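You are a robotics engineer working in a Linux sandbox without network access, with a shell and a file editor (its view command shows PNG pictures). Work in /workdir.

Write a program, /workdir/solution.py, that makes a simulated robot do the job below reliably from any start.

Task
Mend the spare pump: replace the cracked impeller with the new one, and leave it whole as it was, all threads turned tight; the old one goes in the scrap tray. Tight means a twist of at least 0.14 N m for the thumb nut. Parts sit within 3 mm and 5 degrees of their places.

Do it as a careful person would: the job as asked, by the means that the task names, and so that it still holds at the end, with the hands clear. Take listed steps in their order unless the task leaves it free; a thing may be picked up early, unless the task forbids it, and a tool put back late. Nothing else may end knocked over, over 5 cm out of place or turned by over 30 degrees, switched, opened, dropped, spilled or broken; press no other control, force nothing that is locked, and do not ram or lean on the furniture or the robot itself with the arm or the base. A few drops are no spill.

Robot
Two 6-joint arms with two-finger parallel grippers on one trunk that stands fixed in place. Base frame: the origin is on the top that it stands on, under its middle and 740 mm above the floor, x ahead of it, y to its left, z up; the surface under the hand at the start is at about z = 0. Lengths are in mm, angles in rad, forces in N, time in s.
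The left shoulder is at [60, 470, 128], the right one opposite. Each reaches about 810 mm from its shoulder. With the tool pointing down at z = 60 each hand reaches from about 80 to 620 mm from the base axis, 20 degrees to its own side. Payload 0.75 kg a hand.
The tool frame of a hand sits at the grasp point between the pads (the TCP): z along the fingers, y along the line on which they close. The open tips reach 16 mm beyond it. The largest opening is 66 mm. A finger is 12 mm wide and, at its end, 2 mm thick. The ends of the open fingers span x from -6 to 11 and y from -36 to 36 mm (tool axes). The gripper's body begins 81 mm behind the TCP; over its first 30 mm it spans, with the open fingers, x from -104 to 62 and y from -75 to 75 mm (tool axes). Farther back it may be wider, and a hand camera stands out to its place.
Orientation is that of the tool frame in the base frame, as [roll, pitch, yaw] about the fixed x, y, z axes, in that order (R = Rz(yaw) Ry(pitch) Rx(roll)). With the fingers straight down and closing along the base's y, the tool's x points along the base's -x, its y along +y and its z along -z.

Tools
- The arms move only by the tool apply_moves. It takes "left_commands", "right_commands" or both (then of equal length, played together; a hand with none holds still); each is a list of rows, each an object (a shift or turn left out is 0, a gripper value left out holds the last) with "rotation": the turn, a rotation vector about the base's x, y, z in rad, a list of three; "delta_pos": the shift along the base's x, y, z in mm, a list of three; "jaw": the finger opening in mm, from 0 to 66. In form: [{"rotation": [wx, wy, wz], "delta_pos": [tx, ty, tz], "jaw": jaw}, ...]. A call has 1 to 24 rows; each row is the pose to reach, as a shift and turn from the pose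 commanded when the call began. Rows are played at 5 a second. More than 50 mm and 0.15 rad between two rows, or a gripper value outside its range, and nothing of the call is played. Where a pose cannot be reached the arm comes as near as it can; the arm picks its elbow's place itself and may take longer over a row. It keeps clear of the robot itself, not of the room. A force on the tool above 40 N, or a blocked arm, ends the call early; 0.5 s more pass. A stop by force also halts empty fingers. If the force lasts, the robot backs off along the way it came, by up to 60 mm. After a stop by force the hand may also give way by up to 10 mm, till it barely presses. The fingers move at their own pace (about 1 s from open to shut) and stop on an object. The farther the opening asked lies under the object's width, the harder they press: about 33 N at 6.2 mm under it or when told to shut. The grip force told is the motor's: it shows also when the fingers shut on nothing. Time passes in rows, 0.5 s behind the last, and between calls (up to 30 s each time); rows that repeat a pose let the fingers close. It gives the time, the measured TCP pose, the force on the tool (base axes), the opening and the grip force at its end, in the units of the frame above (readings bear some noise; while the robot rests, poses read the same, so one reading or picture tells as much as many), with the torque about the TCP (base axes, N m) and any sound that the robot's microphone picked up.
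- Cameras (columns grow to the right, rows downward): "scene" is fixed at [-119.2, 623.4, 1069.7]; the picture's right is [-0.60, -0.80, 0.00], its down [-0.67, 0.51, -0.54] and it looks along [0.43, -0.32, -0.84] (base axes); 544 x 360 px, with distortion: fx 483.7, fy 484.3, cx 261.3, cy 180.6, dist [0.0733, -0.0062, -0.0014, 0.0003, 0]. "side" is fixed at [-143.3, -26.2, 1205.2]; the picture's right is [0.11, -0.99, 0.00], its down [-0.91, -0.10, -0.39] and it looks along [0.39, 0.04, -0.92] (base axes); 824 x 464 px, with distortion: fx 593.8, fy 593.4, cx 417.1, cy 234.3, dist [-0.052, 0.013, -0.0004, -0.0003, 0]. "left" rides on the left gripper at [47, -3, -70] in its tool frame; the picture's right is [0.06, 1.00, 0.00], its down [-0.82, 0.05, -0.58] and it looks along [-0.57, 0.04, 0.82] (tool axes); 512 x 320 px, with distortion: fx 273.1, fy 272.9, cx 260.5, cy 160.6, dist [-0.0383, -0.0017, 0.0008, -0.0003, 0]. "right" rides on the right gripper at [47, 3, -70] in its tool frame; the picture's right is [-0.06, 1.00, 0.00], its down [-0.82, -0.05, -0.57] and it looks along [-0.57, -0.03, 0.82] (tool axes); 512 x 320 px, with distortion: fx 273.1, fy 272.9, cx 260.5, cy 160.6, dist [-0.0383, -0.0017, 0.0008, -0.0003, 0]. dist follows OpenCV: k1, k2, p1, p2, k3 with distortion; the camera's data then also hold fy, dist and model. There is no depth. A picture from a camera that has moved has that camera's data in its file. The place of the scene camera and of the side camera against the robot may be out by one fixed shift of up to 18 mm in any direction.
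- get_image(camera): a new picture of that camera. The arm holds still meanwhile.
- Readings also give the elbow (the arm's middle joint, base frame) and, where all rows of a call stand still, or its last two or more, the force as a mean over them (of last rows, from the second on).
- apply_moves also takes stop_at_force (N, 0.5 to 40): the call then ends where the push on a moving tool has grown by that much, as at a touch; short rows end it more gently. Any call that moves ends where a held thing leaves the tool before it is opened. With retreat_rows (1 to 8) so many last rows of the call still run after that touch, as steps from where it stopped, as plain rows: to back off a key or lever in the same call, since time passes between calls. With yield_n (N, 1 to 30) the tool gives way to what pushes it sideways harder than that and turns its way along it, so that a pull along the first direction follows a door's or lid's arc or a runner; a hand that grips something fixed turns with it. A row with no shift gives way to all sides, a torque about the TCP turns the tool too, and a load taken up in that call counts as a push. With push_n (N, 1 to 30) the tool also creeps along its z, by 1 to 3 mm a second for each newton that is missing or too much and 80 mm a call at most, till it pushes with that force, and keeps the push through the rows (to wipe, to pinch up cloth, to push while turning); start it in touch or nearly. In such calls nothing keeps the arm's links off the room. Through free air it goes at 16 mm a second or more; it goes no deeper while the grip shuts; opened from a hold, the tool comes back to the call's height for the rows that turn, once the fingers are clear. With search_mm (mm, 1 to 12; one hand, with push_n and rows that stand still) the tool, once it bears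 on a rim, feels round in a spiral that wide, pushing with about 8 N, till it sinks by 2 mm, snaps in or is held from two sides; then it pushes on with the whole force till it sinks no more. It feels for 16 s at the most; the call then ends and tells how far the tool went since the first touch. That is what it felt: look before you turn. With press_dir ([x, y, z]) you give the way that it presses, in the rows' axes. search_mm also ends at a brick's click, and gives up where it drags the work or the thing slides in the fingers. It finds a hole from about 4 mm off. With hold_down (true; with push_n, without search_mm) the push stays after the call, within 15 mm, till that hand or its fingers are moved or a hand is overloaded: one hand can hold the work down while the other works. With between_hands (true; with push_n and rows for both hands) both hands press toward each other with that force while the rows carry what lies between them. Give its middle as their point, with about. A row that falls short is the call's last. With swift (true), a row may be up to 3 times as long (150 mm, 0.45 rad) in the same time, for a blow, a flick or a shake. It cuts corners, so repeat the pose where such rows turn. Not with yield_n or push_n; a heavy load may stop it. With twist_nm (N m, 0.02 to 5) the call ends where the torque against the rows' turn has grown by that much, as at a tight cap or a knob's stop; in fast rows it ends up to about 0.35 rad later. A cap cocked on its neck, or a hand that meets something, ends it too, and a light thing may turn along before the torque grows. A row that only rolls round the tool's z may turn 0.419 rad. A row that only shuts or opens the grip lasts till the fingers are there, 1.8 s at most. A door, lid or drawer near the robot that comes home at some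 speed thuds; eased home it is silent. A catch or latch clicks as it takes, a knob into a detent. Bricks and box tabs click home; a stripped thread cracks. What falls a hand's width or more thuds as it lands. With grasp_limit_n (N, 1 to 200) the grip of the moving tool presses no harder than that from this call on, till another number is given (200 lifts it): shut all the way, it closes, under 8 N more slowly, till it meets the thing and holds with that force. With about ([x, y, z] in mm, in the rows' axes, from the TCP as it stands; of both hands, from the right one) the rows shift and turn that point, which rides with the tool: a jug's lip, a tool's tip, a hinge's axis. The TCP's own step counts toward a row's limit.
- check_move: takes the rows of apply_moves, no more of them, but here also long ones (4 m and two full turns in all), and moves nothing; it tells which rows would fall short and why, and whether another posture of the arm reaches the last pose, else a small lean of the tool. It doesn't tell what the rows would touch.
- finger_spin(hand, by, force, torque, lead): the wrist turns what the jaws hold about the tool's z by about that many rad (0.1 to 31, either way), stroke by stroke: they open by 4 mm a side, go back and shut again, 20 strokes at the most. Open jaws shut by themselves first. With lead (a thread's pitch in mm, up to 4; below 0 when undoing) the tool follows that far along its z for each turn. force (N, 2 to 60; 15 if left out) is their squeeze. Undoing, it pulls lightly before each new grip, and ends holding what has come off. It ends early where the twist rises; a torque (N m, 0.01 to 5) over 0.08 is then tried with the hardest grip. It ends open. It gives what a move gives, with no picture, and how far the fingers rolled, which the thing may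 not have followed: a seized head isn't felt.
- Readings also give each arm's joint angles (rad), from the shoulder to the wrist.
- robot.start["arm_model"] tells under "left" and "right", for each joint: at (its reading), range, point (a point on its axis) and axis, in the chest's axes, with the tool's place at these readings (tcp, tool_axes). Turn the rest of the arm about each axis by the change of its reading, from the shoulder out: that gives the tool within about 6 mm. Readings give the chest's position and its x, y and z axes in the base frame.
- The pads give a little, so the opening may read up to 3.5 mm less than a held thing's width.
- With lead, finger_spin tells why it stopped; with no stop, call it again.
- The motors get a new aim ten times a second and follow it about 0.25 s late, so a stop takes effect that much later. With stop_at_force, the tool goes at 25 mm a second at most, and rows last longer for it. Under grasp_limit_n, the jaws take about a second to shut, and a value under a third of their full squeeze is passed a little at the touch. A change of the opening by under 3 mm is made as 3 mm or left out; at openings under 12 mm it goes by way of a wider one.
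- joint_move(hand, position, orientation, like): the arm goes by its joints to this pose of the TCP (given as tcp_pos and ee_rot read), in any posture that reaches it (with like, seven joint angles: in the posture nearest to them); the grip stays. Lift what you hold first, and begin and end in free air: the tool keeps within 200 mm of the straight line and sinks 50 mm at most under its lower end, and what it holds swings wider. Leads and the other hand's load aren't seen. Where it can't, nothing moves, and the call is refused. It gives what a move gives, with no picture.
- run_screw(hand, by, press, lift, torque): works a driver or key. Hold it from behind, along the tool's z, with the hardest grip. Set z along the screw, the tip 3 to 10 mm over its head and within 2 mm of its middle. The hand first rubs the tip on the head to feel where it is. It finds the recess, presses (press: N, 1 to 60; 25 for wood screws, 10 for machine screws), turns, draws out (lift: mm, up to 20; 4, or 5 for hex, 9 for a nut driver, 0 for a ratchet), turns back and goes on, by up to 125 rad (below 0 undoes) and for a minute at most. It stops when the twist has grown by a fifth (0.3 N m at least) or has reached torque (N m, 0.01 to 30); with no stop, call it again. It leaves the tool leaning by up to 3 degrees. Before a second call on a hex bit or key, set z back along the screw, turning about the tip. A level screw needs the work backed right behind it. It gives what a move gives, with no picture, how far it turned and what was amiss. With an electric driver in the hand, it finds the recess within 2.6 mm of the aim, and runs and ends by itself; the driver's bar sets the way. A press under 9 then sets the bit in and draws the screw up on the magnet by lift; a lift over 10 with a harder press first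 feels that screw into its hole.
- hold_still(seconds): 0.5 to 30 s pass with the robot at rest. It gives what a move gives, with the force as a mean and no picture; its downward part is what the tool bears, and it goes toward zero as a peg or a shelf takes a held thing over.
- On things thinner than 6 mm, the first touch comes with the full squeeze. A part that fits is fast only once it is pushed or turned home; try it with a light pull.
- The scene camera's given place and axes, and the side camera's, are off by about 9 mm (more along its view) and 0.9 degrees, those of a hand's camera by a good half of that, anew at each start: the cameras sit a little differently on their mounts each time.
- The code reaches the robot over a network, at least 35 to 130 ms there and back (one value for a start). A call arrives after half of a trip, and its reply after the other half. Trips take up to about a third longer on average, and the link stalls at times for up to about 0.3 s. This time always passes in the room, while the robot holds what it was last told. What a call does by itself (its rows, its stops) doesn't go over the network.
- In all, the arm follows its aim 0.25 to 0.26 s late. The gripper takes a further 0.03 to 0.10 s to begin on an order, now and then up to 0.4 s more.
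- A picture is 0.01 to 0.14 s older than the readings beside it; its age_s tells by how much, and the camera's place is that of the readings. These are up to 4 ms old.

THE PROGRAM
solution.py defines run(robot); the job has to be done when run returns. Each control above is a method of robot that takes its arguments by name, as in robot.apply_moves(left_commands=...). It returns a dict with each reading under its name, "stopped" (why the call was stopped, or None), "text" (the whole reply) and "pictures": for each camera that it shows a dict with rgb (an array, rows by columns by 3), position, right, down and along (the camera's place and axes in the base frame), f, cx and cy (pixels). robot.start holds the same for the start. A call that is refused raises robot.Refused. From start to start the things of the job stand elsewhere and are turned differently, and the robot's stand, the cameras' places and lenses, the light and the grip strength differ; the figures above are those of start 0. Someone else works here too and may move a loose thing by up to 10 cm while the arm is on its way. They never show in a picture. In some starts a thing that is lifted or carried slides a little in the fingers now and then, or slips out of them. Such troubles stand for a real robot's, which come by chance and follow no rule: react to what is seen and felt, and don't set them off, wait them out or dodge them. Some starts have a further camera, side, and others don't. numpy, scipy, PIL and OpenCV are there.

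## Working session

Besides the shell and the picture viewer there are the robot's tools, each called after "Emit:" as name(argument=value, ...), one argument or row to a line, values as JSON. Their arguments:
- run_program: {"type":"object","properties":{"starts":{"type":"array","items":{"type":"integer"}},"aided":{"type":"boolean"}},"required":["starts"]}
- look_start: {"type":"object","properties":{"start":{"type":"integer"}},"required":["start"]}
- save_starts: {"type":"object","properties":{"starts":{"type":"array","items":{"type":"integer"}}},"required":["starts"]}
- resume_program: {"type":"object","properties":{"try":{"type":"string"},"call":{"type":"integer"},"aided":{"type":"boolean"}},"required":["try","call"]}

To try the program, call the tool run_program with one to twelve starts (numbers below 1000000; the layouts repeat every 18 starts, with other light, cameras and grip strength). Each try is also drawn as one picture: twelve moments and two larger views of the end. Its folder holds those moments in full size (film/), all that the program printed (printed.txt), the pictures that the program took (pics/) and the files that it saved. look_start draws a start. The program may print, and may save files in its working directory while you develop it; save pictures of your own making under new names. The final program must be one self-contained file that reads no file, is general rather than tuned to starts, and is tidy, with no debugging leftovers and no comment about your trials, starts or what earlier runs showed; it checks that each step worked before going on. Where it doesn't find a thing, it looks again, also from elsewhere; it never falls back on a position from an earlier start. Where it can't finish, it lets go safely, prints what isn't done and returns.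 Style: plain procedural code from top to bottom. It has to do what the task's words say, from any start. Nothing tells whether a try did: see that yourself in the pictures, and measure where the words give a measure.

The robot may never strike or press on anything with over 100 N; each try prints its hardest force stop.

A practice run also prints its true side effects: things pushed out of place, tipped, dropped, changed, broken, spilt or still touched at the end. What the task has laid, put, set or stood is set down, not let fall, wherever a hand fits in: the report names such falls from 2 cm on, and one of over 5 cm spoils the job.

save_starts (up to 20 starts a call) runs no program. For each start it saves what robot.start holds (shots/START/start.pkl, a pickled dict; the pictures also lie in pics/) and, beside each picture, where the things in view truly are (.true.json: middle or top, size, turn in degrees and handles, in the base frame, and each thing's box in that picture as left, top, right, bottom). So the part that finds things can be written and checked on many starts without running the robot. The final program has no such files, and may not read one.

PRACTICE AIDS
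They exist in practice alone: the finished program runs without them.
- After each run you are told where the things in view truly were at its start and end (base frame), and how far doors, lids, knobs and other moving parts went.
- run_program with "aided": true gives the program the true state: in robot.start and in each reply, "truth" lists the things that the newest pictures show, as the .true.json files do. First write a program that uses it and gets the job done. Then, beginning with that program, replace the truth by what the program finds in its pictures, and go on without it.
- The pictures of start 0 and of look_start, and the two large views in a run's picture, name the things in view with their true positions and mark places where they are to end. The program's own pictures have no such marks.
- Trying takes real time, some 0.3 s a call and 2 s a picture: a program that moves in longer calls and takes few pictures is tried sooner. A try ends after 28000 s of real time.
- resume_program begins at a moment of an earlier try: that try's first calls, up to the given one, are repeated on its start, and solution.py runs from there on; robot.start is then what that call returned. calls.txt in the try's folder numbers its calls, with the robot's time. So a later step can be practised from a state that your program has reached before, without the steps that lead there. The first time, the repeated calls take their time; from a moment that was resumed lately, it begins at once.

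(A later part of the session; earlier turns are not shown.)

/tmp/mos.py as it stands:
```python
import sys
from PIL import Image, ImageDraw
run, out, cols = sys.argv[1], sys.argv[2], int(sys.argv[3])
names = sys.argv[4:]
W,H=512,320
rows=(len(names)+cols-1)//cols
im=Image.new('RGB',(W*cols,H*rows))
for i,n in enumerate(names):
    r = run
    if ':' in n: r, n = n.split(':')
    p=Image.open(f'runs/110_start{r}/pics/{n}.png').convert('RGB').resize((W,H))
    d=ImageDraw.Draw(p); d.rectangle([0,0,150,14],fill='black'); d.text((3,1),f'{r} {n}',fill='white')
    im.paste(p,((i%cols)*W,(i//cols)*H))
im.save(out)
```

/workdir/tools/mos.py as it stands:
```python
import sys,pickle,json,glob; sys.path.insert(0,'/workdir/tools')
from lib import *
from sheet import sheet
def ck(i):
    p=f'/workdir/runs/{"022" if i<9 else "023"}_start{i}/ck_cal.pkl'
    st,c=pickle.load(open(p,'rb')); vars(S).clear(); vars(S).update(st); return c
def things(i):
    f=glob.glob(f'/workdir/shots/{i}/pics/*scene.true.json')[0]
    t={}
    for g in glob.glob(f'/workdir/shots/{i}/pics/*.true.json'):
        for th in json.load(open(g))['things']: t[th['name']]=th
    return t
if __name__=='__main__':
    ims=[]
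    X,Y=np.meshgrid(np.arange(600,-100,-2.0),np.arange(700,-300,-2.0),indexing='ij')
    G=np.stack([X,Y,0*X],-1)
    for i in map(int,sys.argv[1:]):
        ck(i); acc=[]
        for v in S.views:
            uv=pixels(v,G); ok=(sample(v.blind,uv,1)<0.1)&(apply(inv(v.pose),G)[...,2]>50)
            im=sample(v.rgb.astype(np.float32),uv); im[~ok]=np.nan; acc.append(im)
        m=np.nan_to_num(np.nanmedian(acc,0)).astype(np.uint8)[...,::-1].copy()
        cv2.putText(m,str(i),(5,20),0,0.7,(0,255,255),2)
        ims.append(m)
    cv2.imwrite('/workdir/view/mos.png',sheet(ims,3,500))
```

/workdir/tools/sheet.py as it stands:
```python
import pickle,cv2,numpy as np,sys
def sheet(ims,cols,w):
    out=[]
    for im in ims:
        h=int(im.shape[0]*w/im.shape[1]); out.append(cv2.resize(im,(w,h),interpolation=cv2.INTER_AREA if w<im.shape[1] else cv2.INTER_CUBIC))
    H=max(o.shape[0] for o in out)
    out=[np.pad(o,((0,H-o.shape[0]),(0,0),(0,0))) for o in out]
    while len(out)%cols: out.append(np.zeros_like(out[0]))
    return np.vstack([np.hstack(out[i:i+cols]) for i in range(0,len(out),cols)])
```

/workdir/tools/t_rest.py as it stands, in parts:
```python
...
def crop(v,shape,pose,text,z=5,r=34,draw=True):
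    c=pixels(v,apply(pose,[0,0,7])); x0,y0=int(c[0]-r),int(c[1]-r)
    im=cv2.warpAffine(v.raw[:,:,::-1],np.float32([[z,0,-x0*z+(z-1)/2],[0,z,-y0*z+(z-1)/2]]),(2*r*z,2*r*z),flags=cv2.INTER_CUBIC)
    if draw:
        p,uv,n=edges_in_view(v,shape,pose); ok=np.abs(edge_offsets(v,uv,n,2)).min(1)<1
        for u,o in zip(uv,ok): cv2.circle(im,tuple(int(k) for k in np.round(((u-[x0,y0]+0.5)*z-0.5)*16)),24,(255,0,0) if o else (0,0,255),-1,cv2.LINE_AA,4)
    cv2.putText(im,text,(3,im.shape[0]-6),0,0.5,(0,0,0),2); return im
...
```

View /tmp/m14.png

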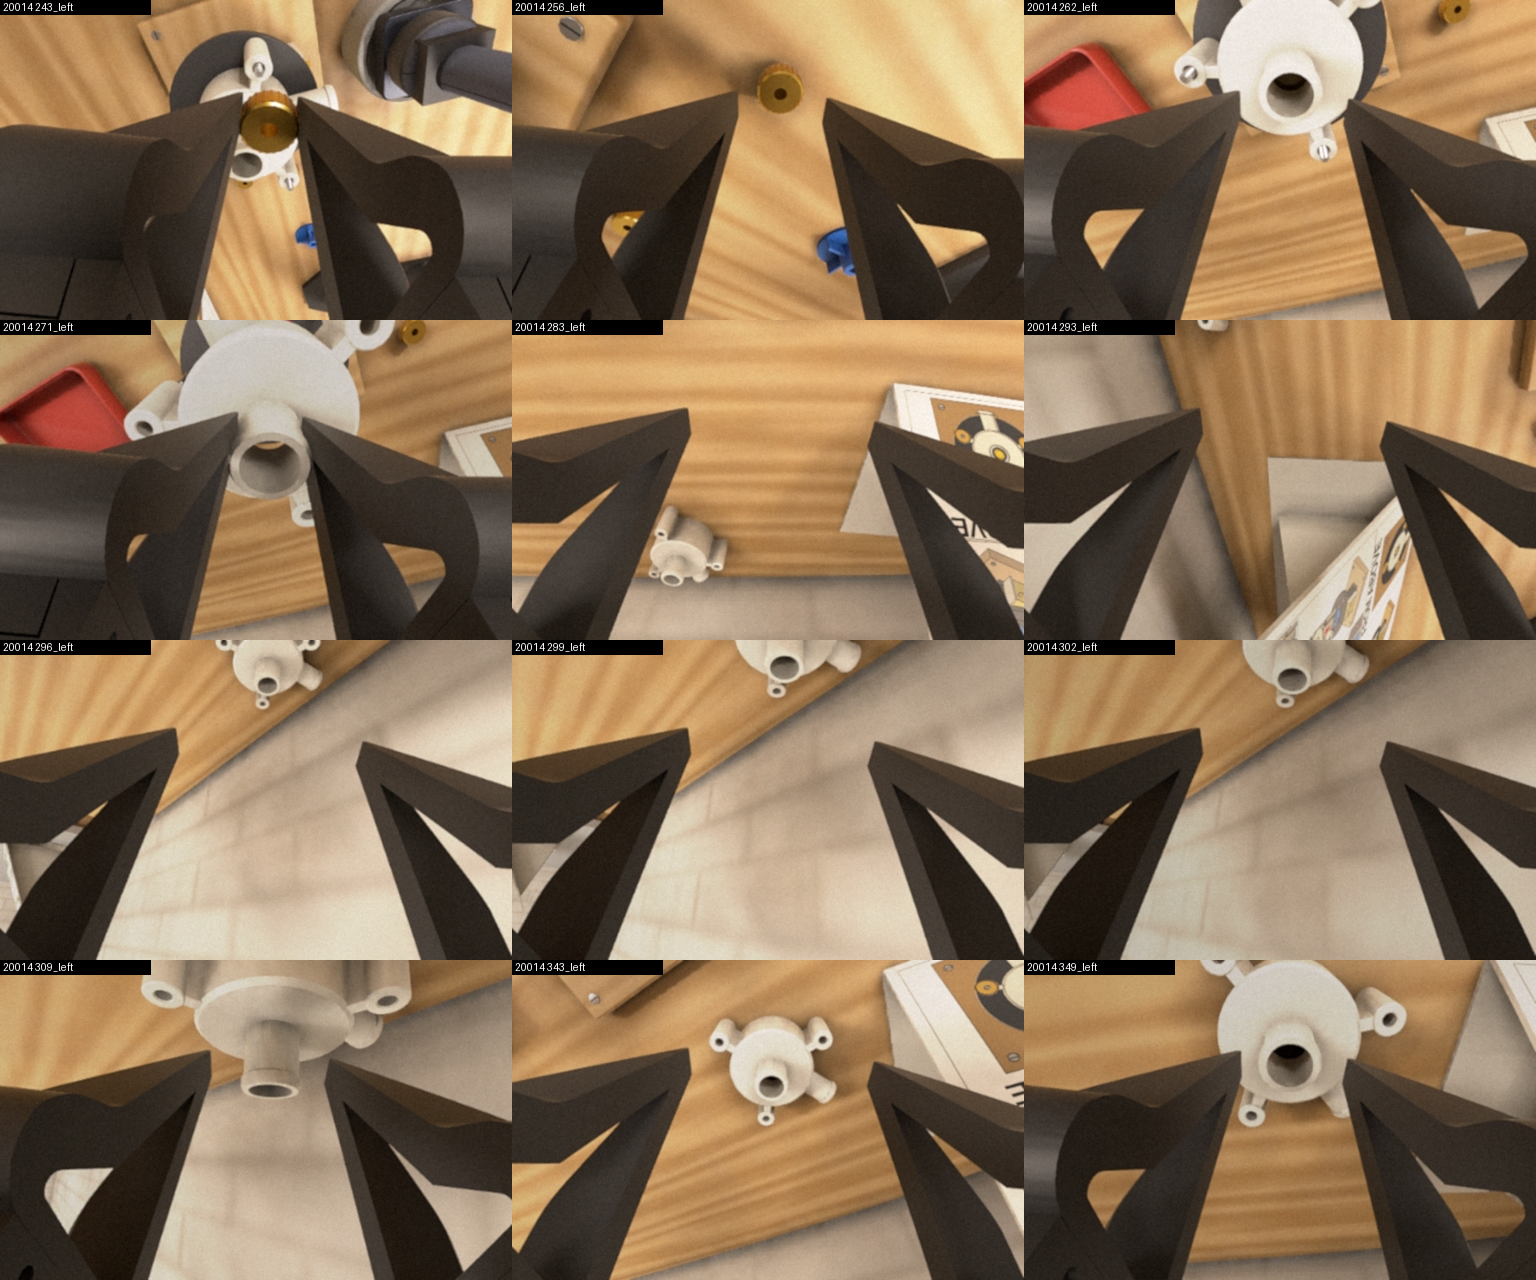

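View /tmp/m28.png

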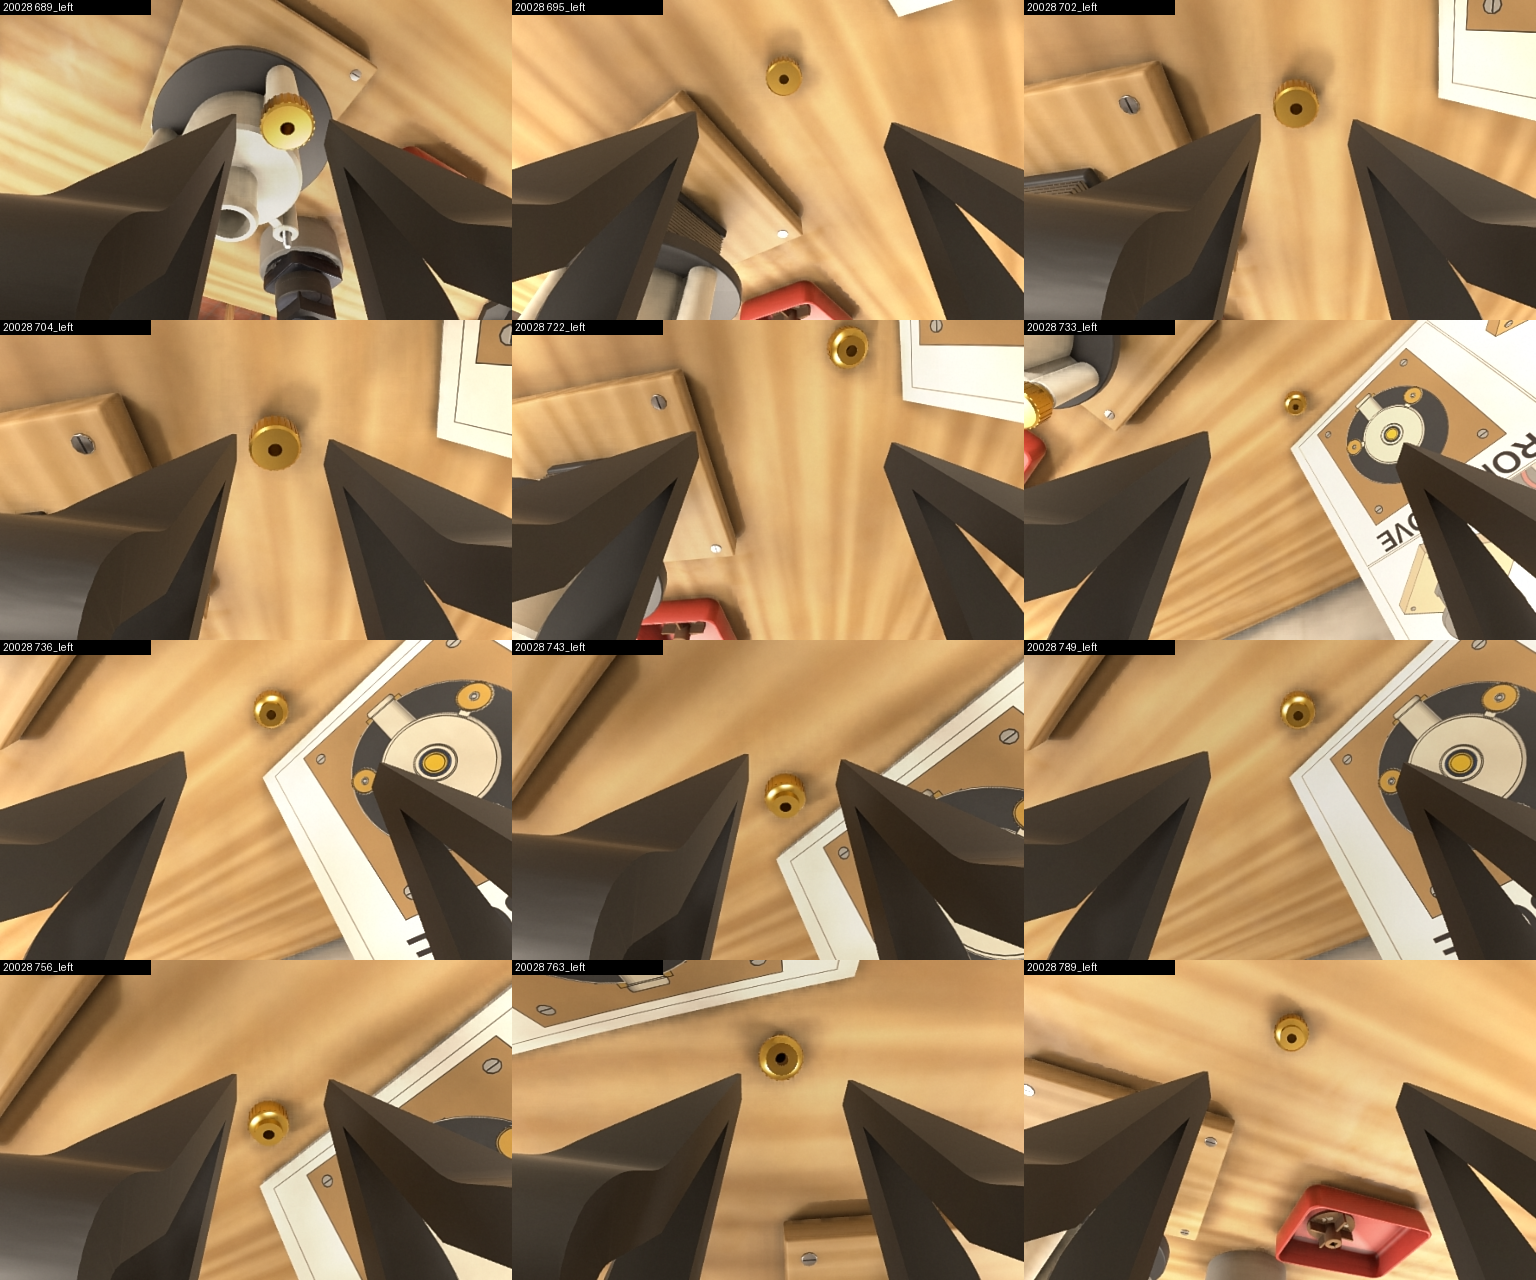

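```bash
cd /workdir; for s in 20001 20008 20012 20015 20016; do echo == $s; ls runs/110_start$s/pics | grep png | sed 's/.png//' | sort -n | tr '\n' ' '; echo; done; for s in 20001 20002 20004 20008 20009 20012 20014 20015 20016 20017 20023 20028; do echo -n "$s: "; awk '{print $4}' runs/110_start$s/calls.txt | sort | uniq -c | tr '\n' ' '; echo; done
```

```text
== 20001
000_left 000_right 000_scene 000_side 004_left 006_left 007_left 010_left 012_left 016_left 019_left 021_left 026_left 088_left 100_left 106_left 153_left 164_left 176_left 182_left 226_left 243_left 255_left 261_left 271_left 284_left 289_left 300_left 313_left 317_left 320_left 323_left 326_left 329_left 340_left 361_left 364_left 367_left 370_left 374_left 381_left 398_left 403_left 428_left 433_left 437_left 444_left 459_left 462_left 477_left 482_left 486_left 499_left 506_left 512_left 529_left 534_left 537_left 539_left 554_left 559_left 577_left 613_left 651_left 657_left 665_left 667_left 680_left 685_left 691_left 702_left 738_left 779_left 784_left 791_left 793_left 808_left 813_left 832_left 869_left 909_left 
== 20008
000_left 000_right 000_scene 000_side 004_left 006_left 007_left 010_left 012_left 016_left 019_left 021_left 026_left 077_left 092_left 107_left 113_left 162_left 174_left 187_left 192_left 239_left 253_left 267_left 272_left 284_left 296_left 301_left 310_left 322_left 326_left 329_left 331_left 342_left 362_left 365_left 368_left 372_left 376_left 382_left 390_left 393_left 402_left 425_left 431_left 434_left 436_left 451_left 458_left 477_left 482_left 486_left 498_left 503_left 531_left 535_left 543_left 545_left 564_left 572_left 577_left 591_left 627_left 666_left 672_left 680_left 682_left 695_left 702_left 709_left 723_left 759_left 799_left 804_left 812_left 814_left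 831_left 836_left 852_left 883_left 925_left 961_left 
== 20012
000_left 000_right 000_scene 000_side 005_left 007_left 008_left 011_left 013_left 017_left 020_left 022_left 027_left 085_left 100_left 105_left 158_left 171_left 177_left 231_left 243_left 249_left 259_left 272_left 277_left 293_left 308_left 312_left 317_left 326_left 336_left 356_left 360_left 364_left 367_left 372_left 377_left 389_left 396_left 409_left 434_left 440_left 444_left 446_left 461_left 471_left 488_left 494_left 499_left 513_left 521_left 529_left 541_left 547_left 550_left 556_left 568_left 578_left 591_left 605_left 644_left 687_left 694_left 697_left 704_left 718_left 724_left 734_left 748_left 787_left 825_left 831_left 834_left 836_left 852_left 861_left 868_left 883_left 933_left 966_left 989_left 
== 20015
000_left 000_right 000_scene 000_side 004_left 006_left 007_left 010_left 012_left 016_left 019_left 021_left 026_left 082_left 100_left 114_left 120_left 133_left 176_left 188_left 202_left 208_left 259_left 270_left 276_left 290_left 302_left 309_left 318_left 332_left 335_left 338_left 341_left 345_left 354_left 364_left 386_left 393_left 396_left 399_left 403_left 411_left 426_left 430_left 440_left 456_left 462_left 465_left 471_left 483_left 489_left 503_left 510_left 515_left 519_left 532_left 538_left 566_left 571_left 574_left 576_left 590_left 596_left 613_left 651_left 689_left 694_left 697_left 699_left 712_left 716_left 728_left 741_left 754_left 786_left 830_left 835_left 844_left 850_left 860_left 864_left 883_left 922_left 958_left 
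== 20016
000_left 000_right 000_scene 000_side 004_left 006_left 007_left 010_left 012_left 016_left 019_left 021_left 026_left 081_left 095_left 100_left 147_left 159_left 172_left 178_left 225_left 238_left 249_left 255_left 274_left 276_left 280_left 303_left 310_left 318_left 334_left 338_left 341_left 344_left 347_left 350_left 359_left 380_left 383_left 385_left 388_left 392_left 401_left 416_left 421_left 453_left 460_left 463_left 470_left 485_left 491_left 504_left 509_left 514_left 525_left 529_left 538_left 554_left 559_left 566_left 572_left 586_left 589_left 599_left 613_left 652_left 684_left 690_left 693_left 700_left 713_left 715_left 736_left 766_left 807_left 831_left 836_left 839_left 846_left 860_left 867_left 888_left 913_left 953_left 973_left 1016_left 
20001:     777 apply_moves      77 get_image 
20002:     793 apply_moves      75 get_image 
20004:     800 apply_moves      72 get_image 
20008:     826 apply_moves      78 get_image 
20009:     814 apply_moves      80 get_image 
20012:     854 apply_moves      77 get_image 
20014:     930 apply_moves      88 get_image 
20015:     818 apply_moves      80 get_image 
20016:     877 apply_moves      82 get_image 
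20017:     788 apply_moves      76 get_image 
20023:     811 apply_moves      84 get_image 
20028:    1004 apply_moves     102 get_image 
```

```bash
cd /workdir; python3 /tmp/mos.py 20008 /tmp/mcap.png 3 20008:477_left 20008:482_left 20008:486_left 20008:498_left 20008:503_left 20008:531_left 20015:503_left 20015:510_left 20015:515_left 20015:519_left 20015:532_left 20015:538_left
python3 /tmp/mos.py 20016 /tmp/m16.png 3 255_left 274_left 276_left 280_left 303_left 310_left 693_left 700_left 713_left 715_left 736_left 766_left
```

```text
(no output)
```

View /tmp/mcap.png

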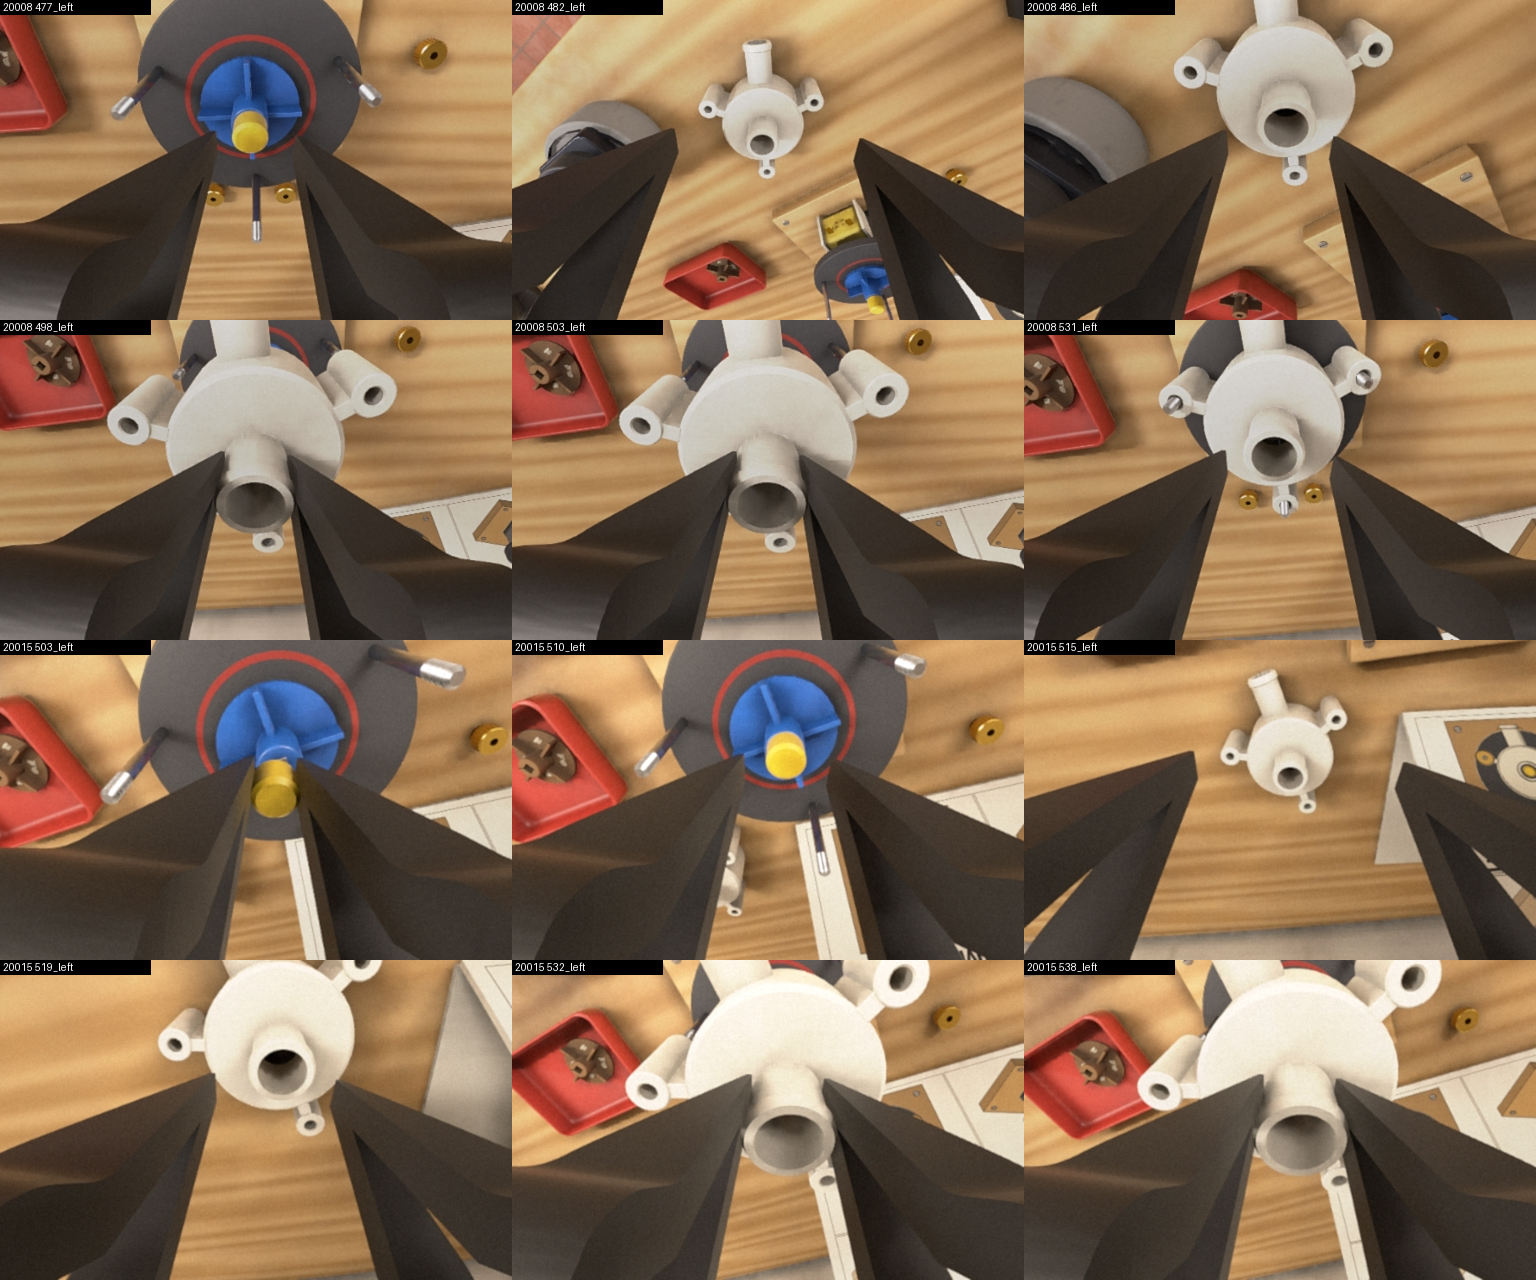

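View /tmp/m16.png

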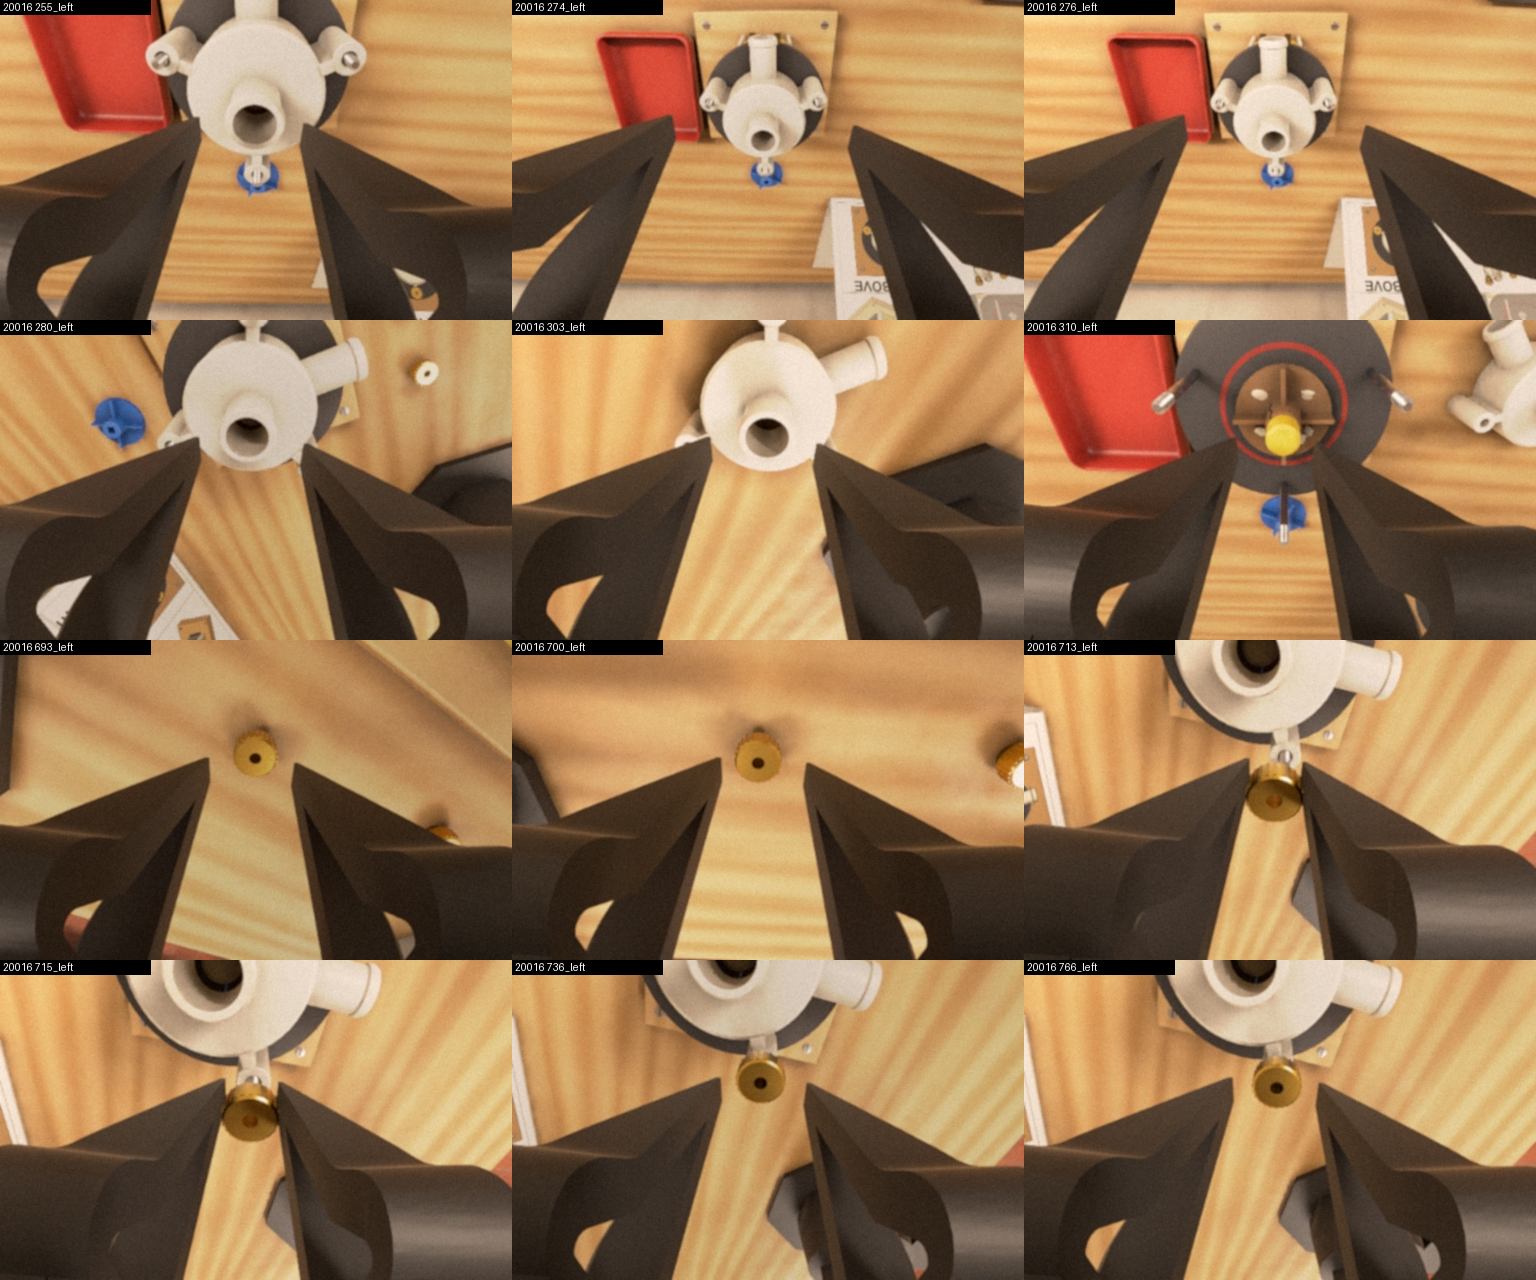

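```bash
cd /workdir; cat > /tmp/all.py <<'E'
import sys, glob, os
from PIL import Image, ImageDraw
for run in sys.argv[1:]:
    fs=sorted(glob.glob(f'runs/110_start{run}/pics/*_left.png'), key=lambda f:int(os.path.basename(f).split('_')[0]))[6:]
    W,H,cols=192,120,10
    rows=(len(fs)+cols-1)//cols
    im=Image.new('RGB',(W*cols,H*rows))
    for i,f in enumerate(fs):
        p=Image.open(f).convert('RGB').crop((76,0,436,225)).resize((W,H),Image.LANCZOS)
        d=ImageDraw.Draw(p); d.rectangle([0,H-12,28,H],fill='black'); d.text((2,H-12),os.path.basename(f).split('_')[0],fill='white')
        im.paste(p,((i%cols)*W,(i//cols)*H))
    im.save(f'/tmp/all_{run}.png')
E
python3 /tmp/all.py 20001 20002 20004 20008 20009 20012 20014 20015 20016 20017 20023 20028; grep -n "Slipped" solution.py
```

```text
48:class Slipped(Failed):
520:        raise Slipped(f"the {S.held} slipped out of the fingers")
1830:            setbacks += not isinstance(trouble, Slipped)
```

View /tmp/all_20012.png

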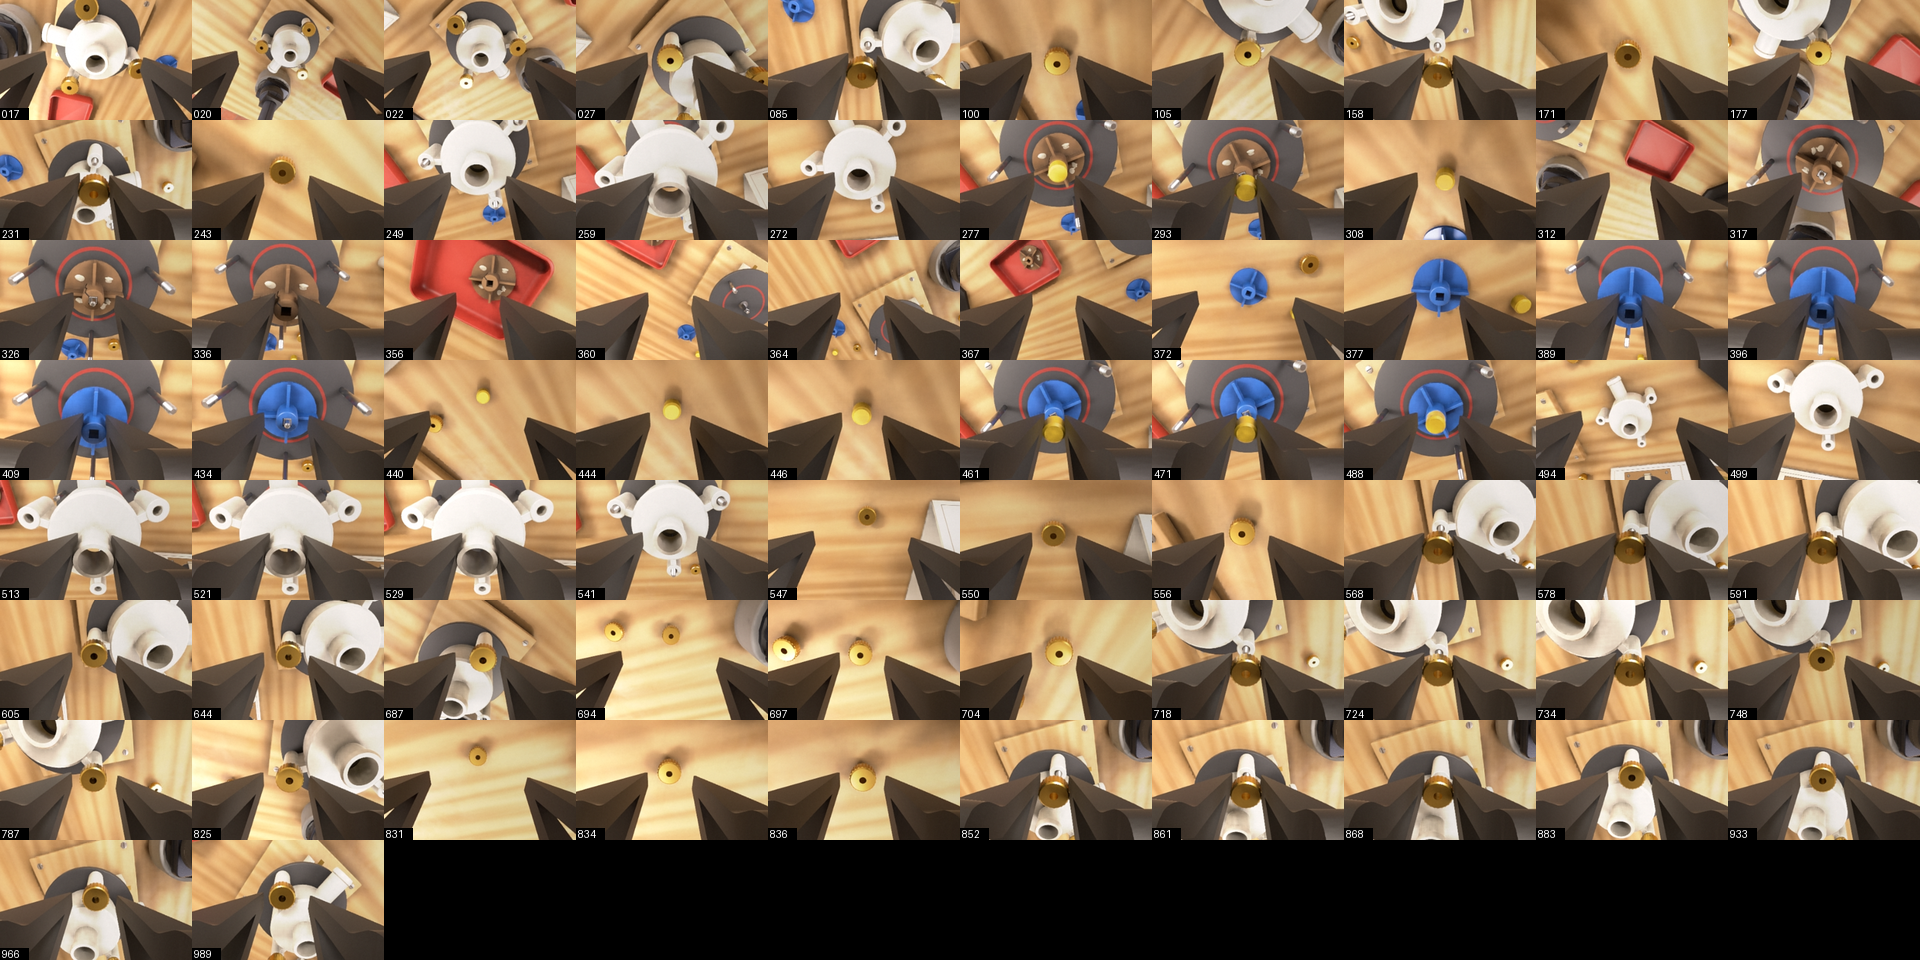

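View /tmp/all_20023.png

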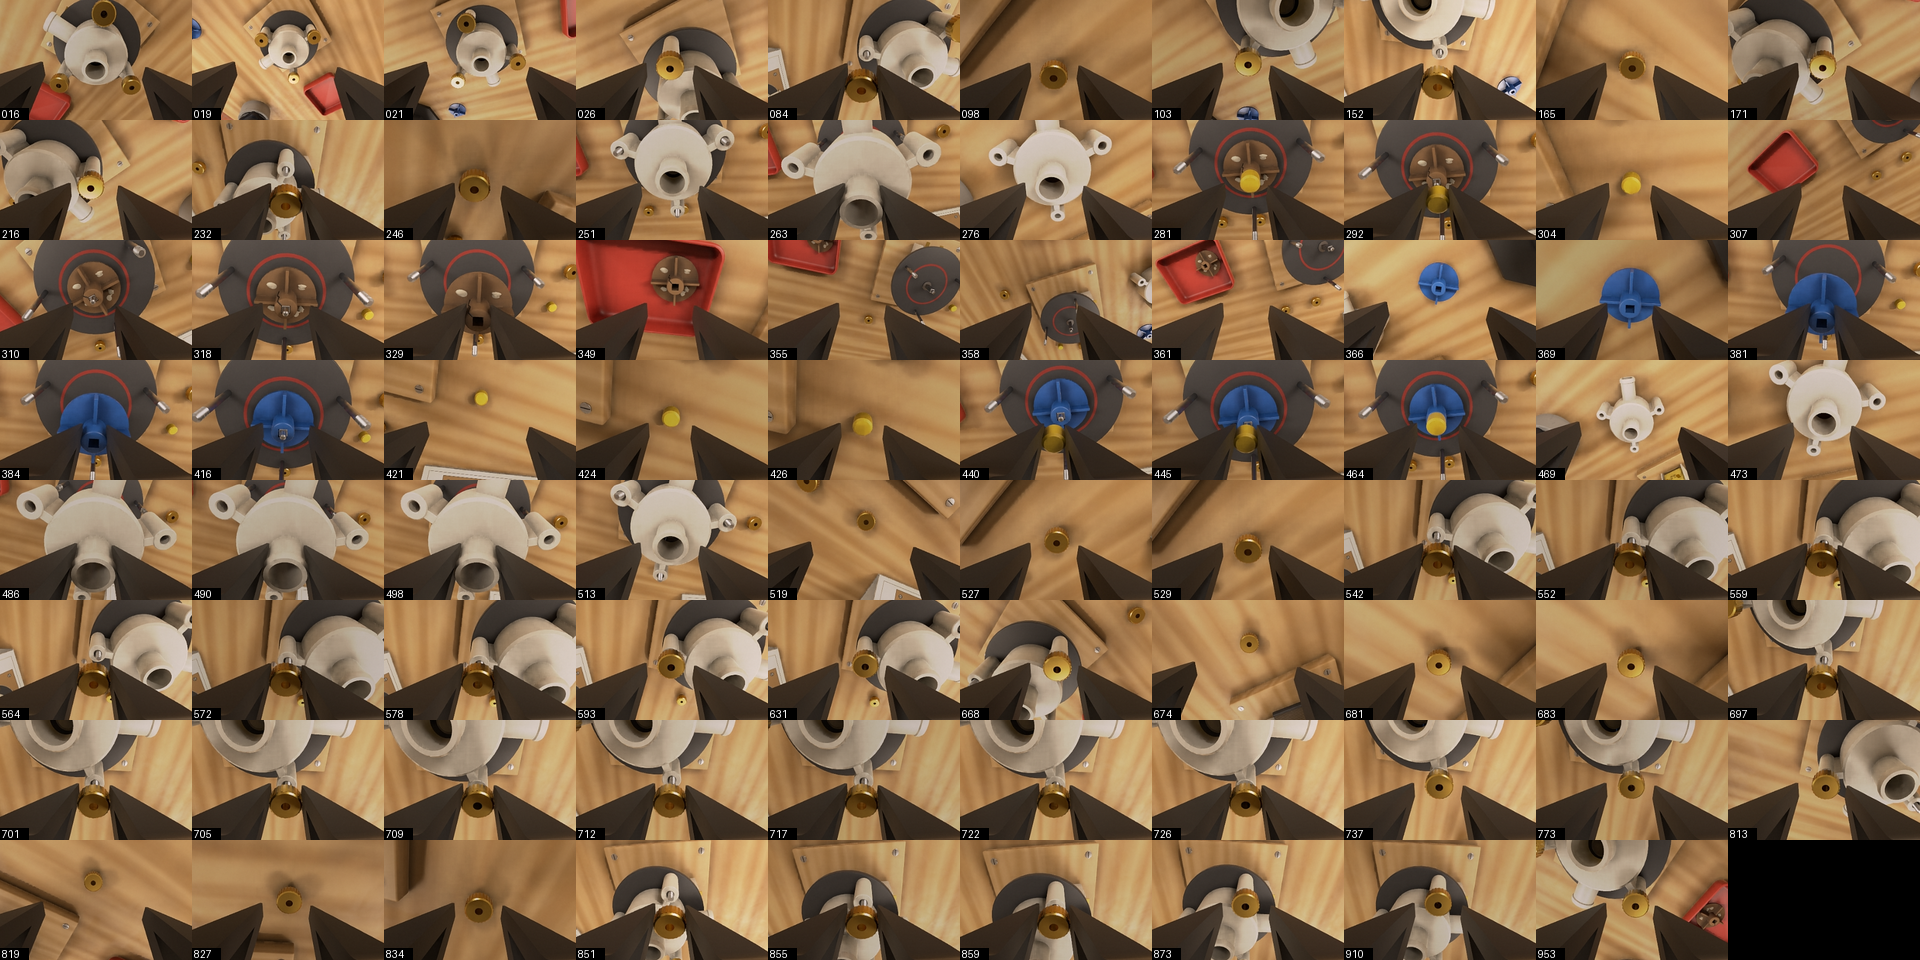

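View /tmp/all_20009.png

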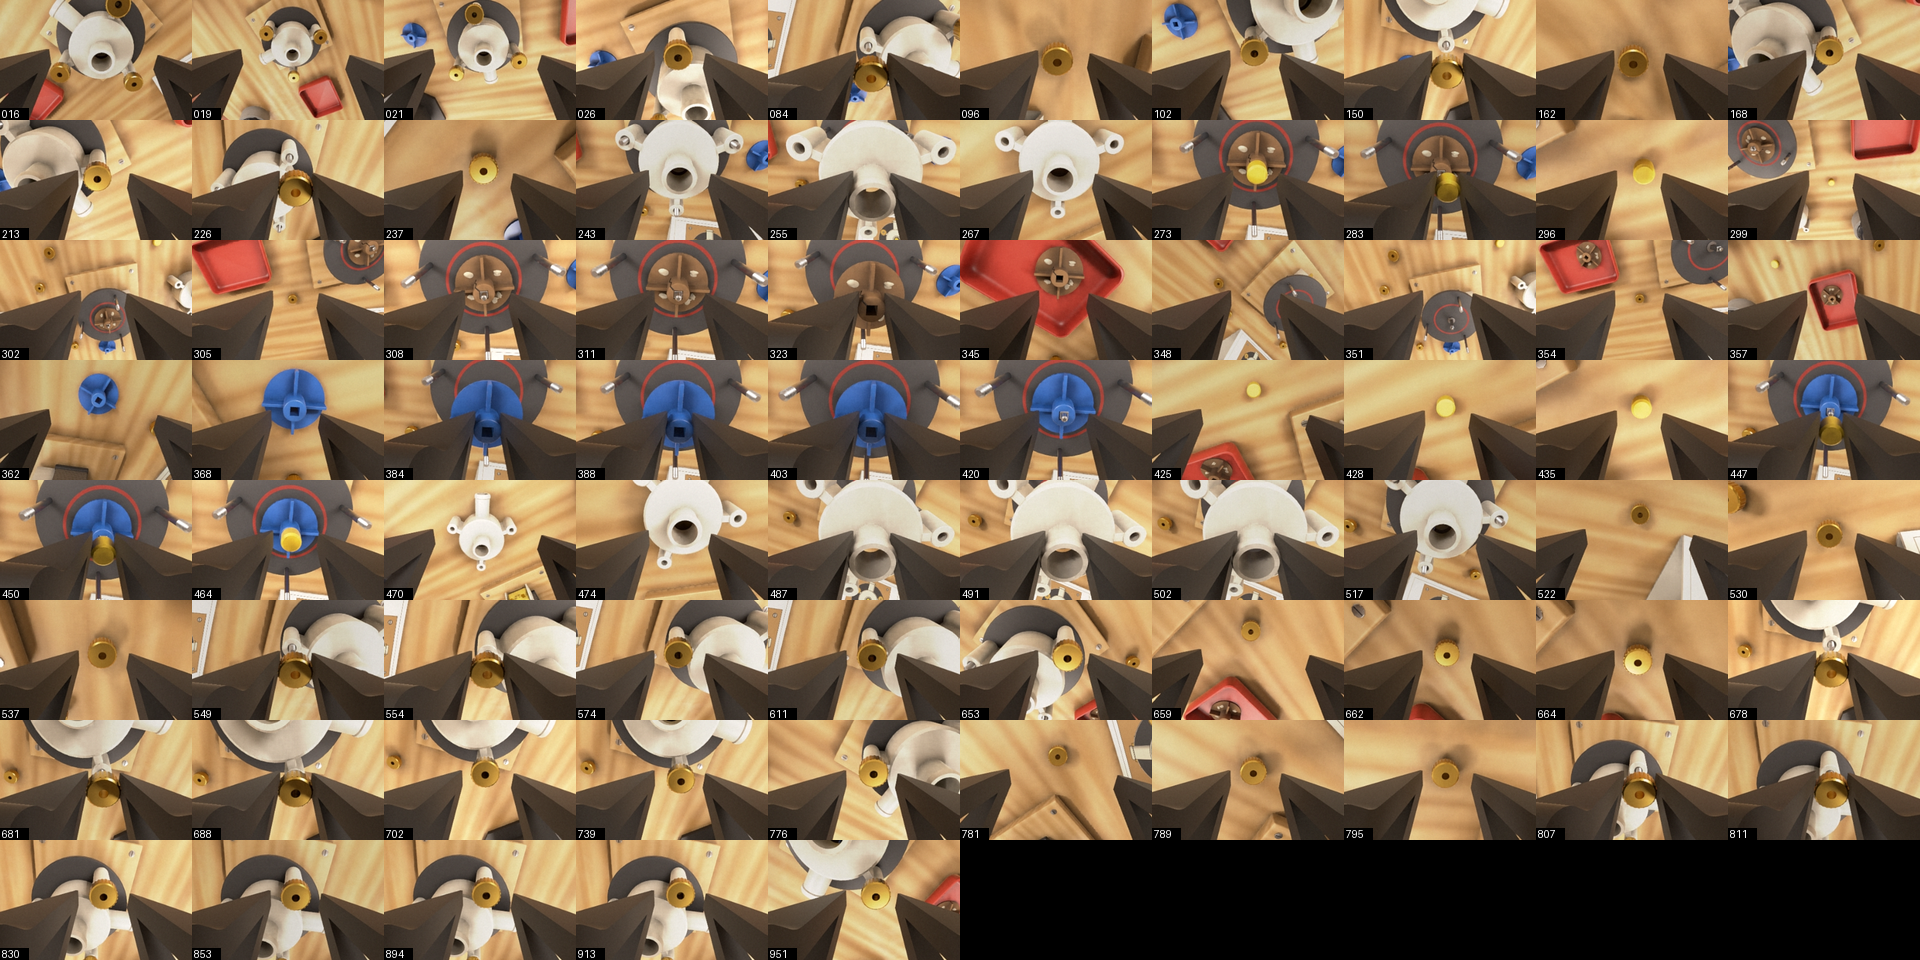

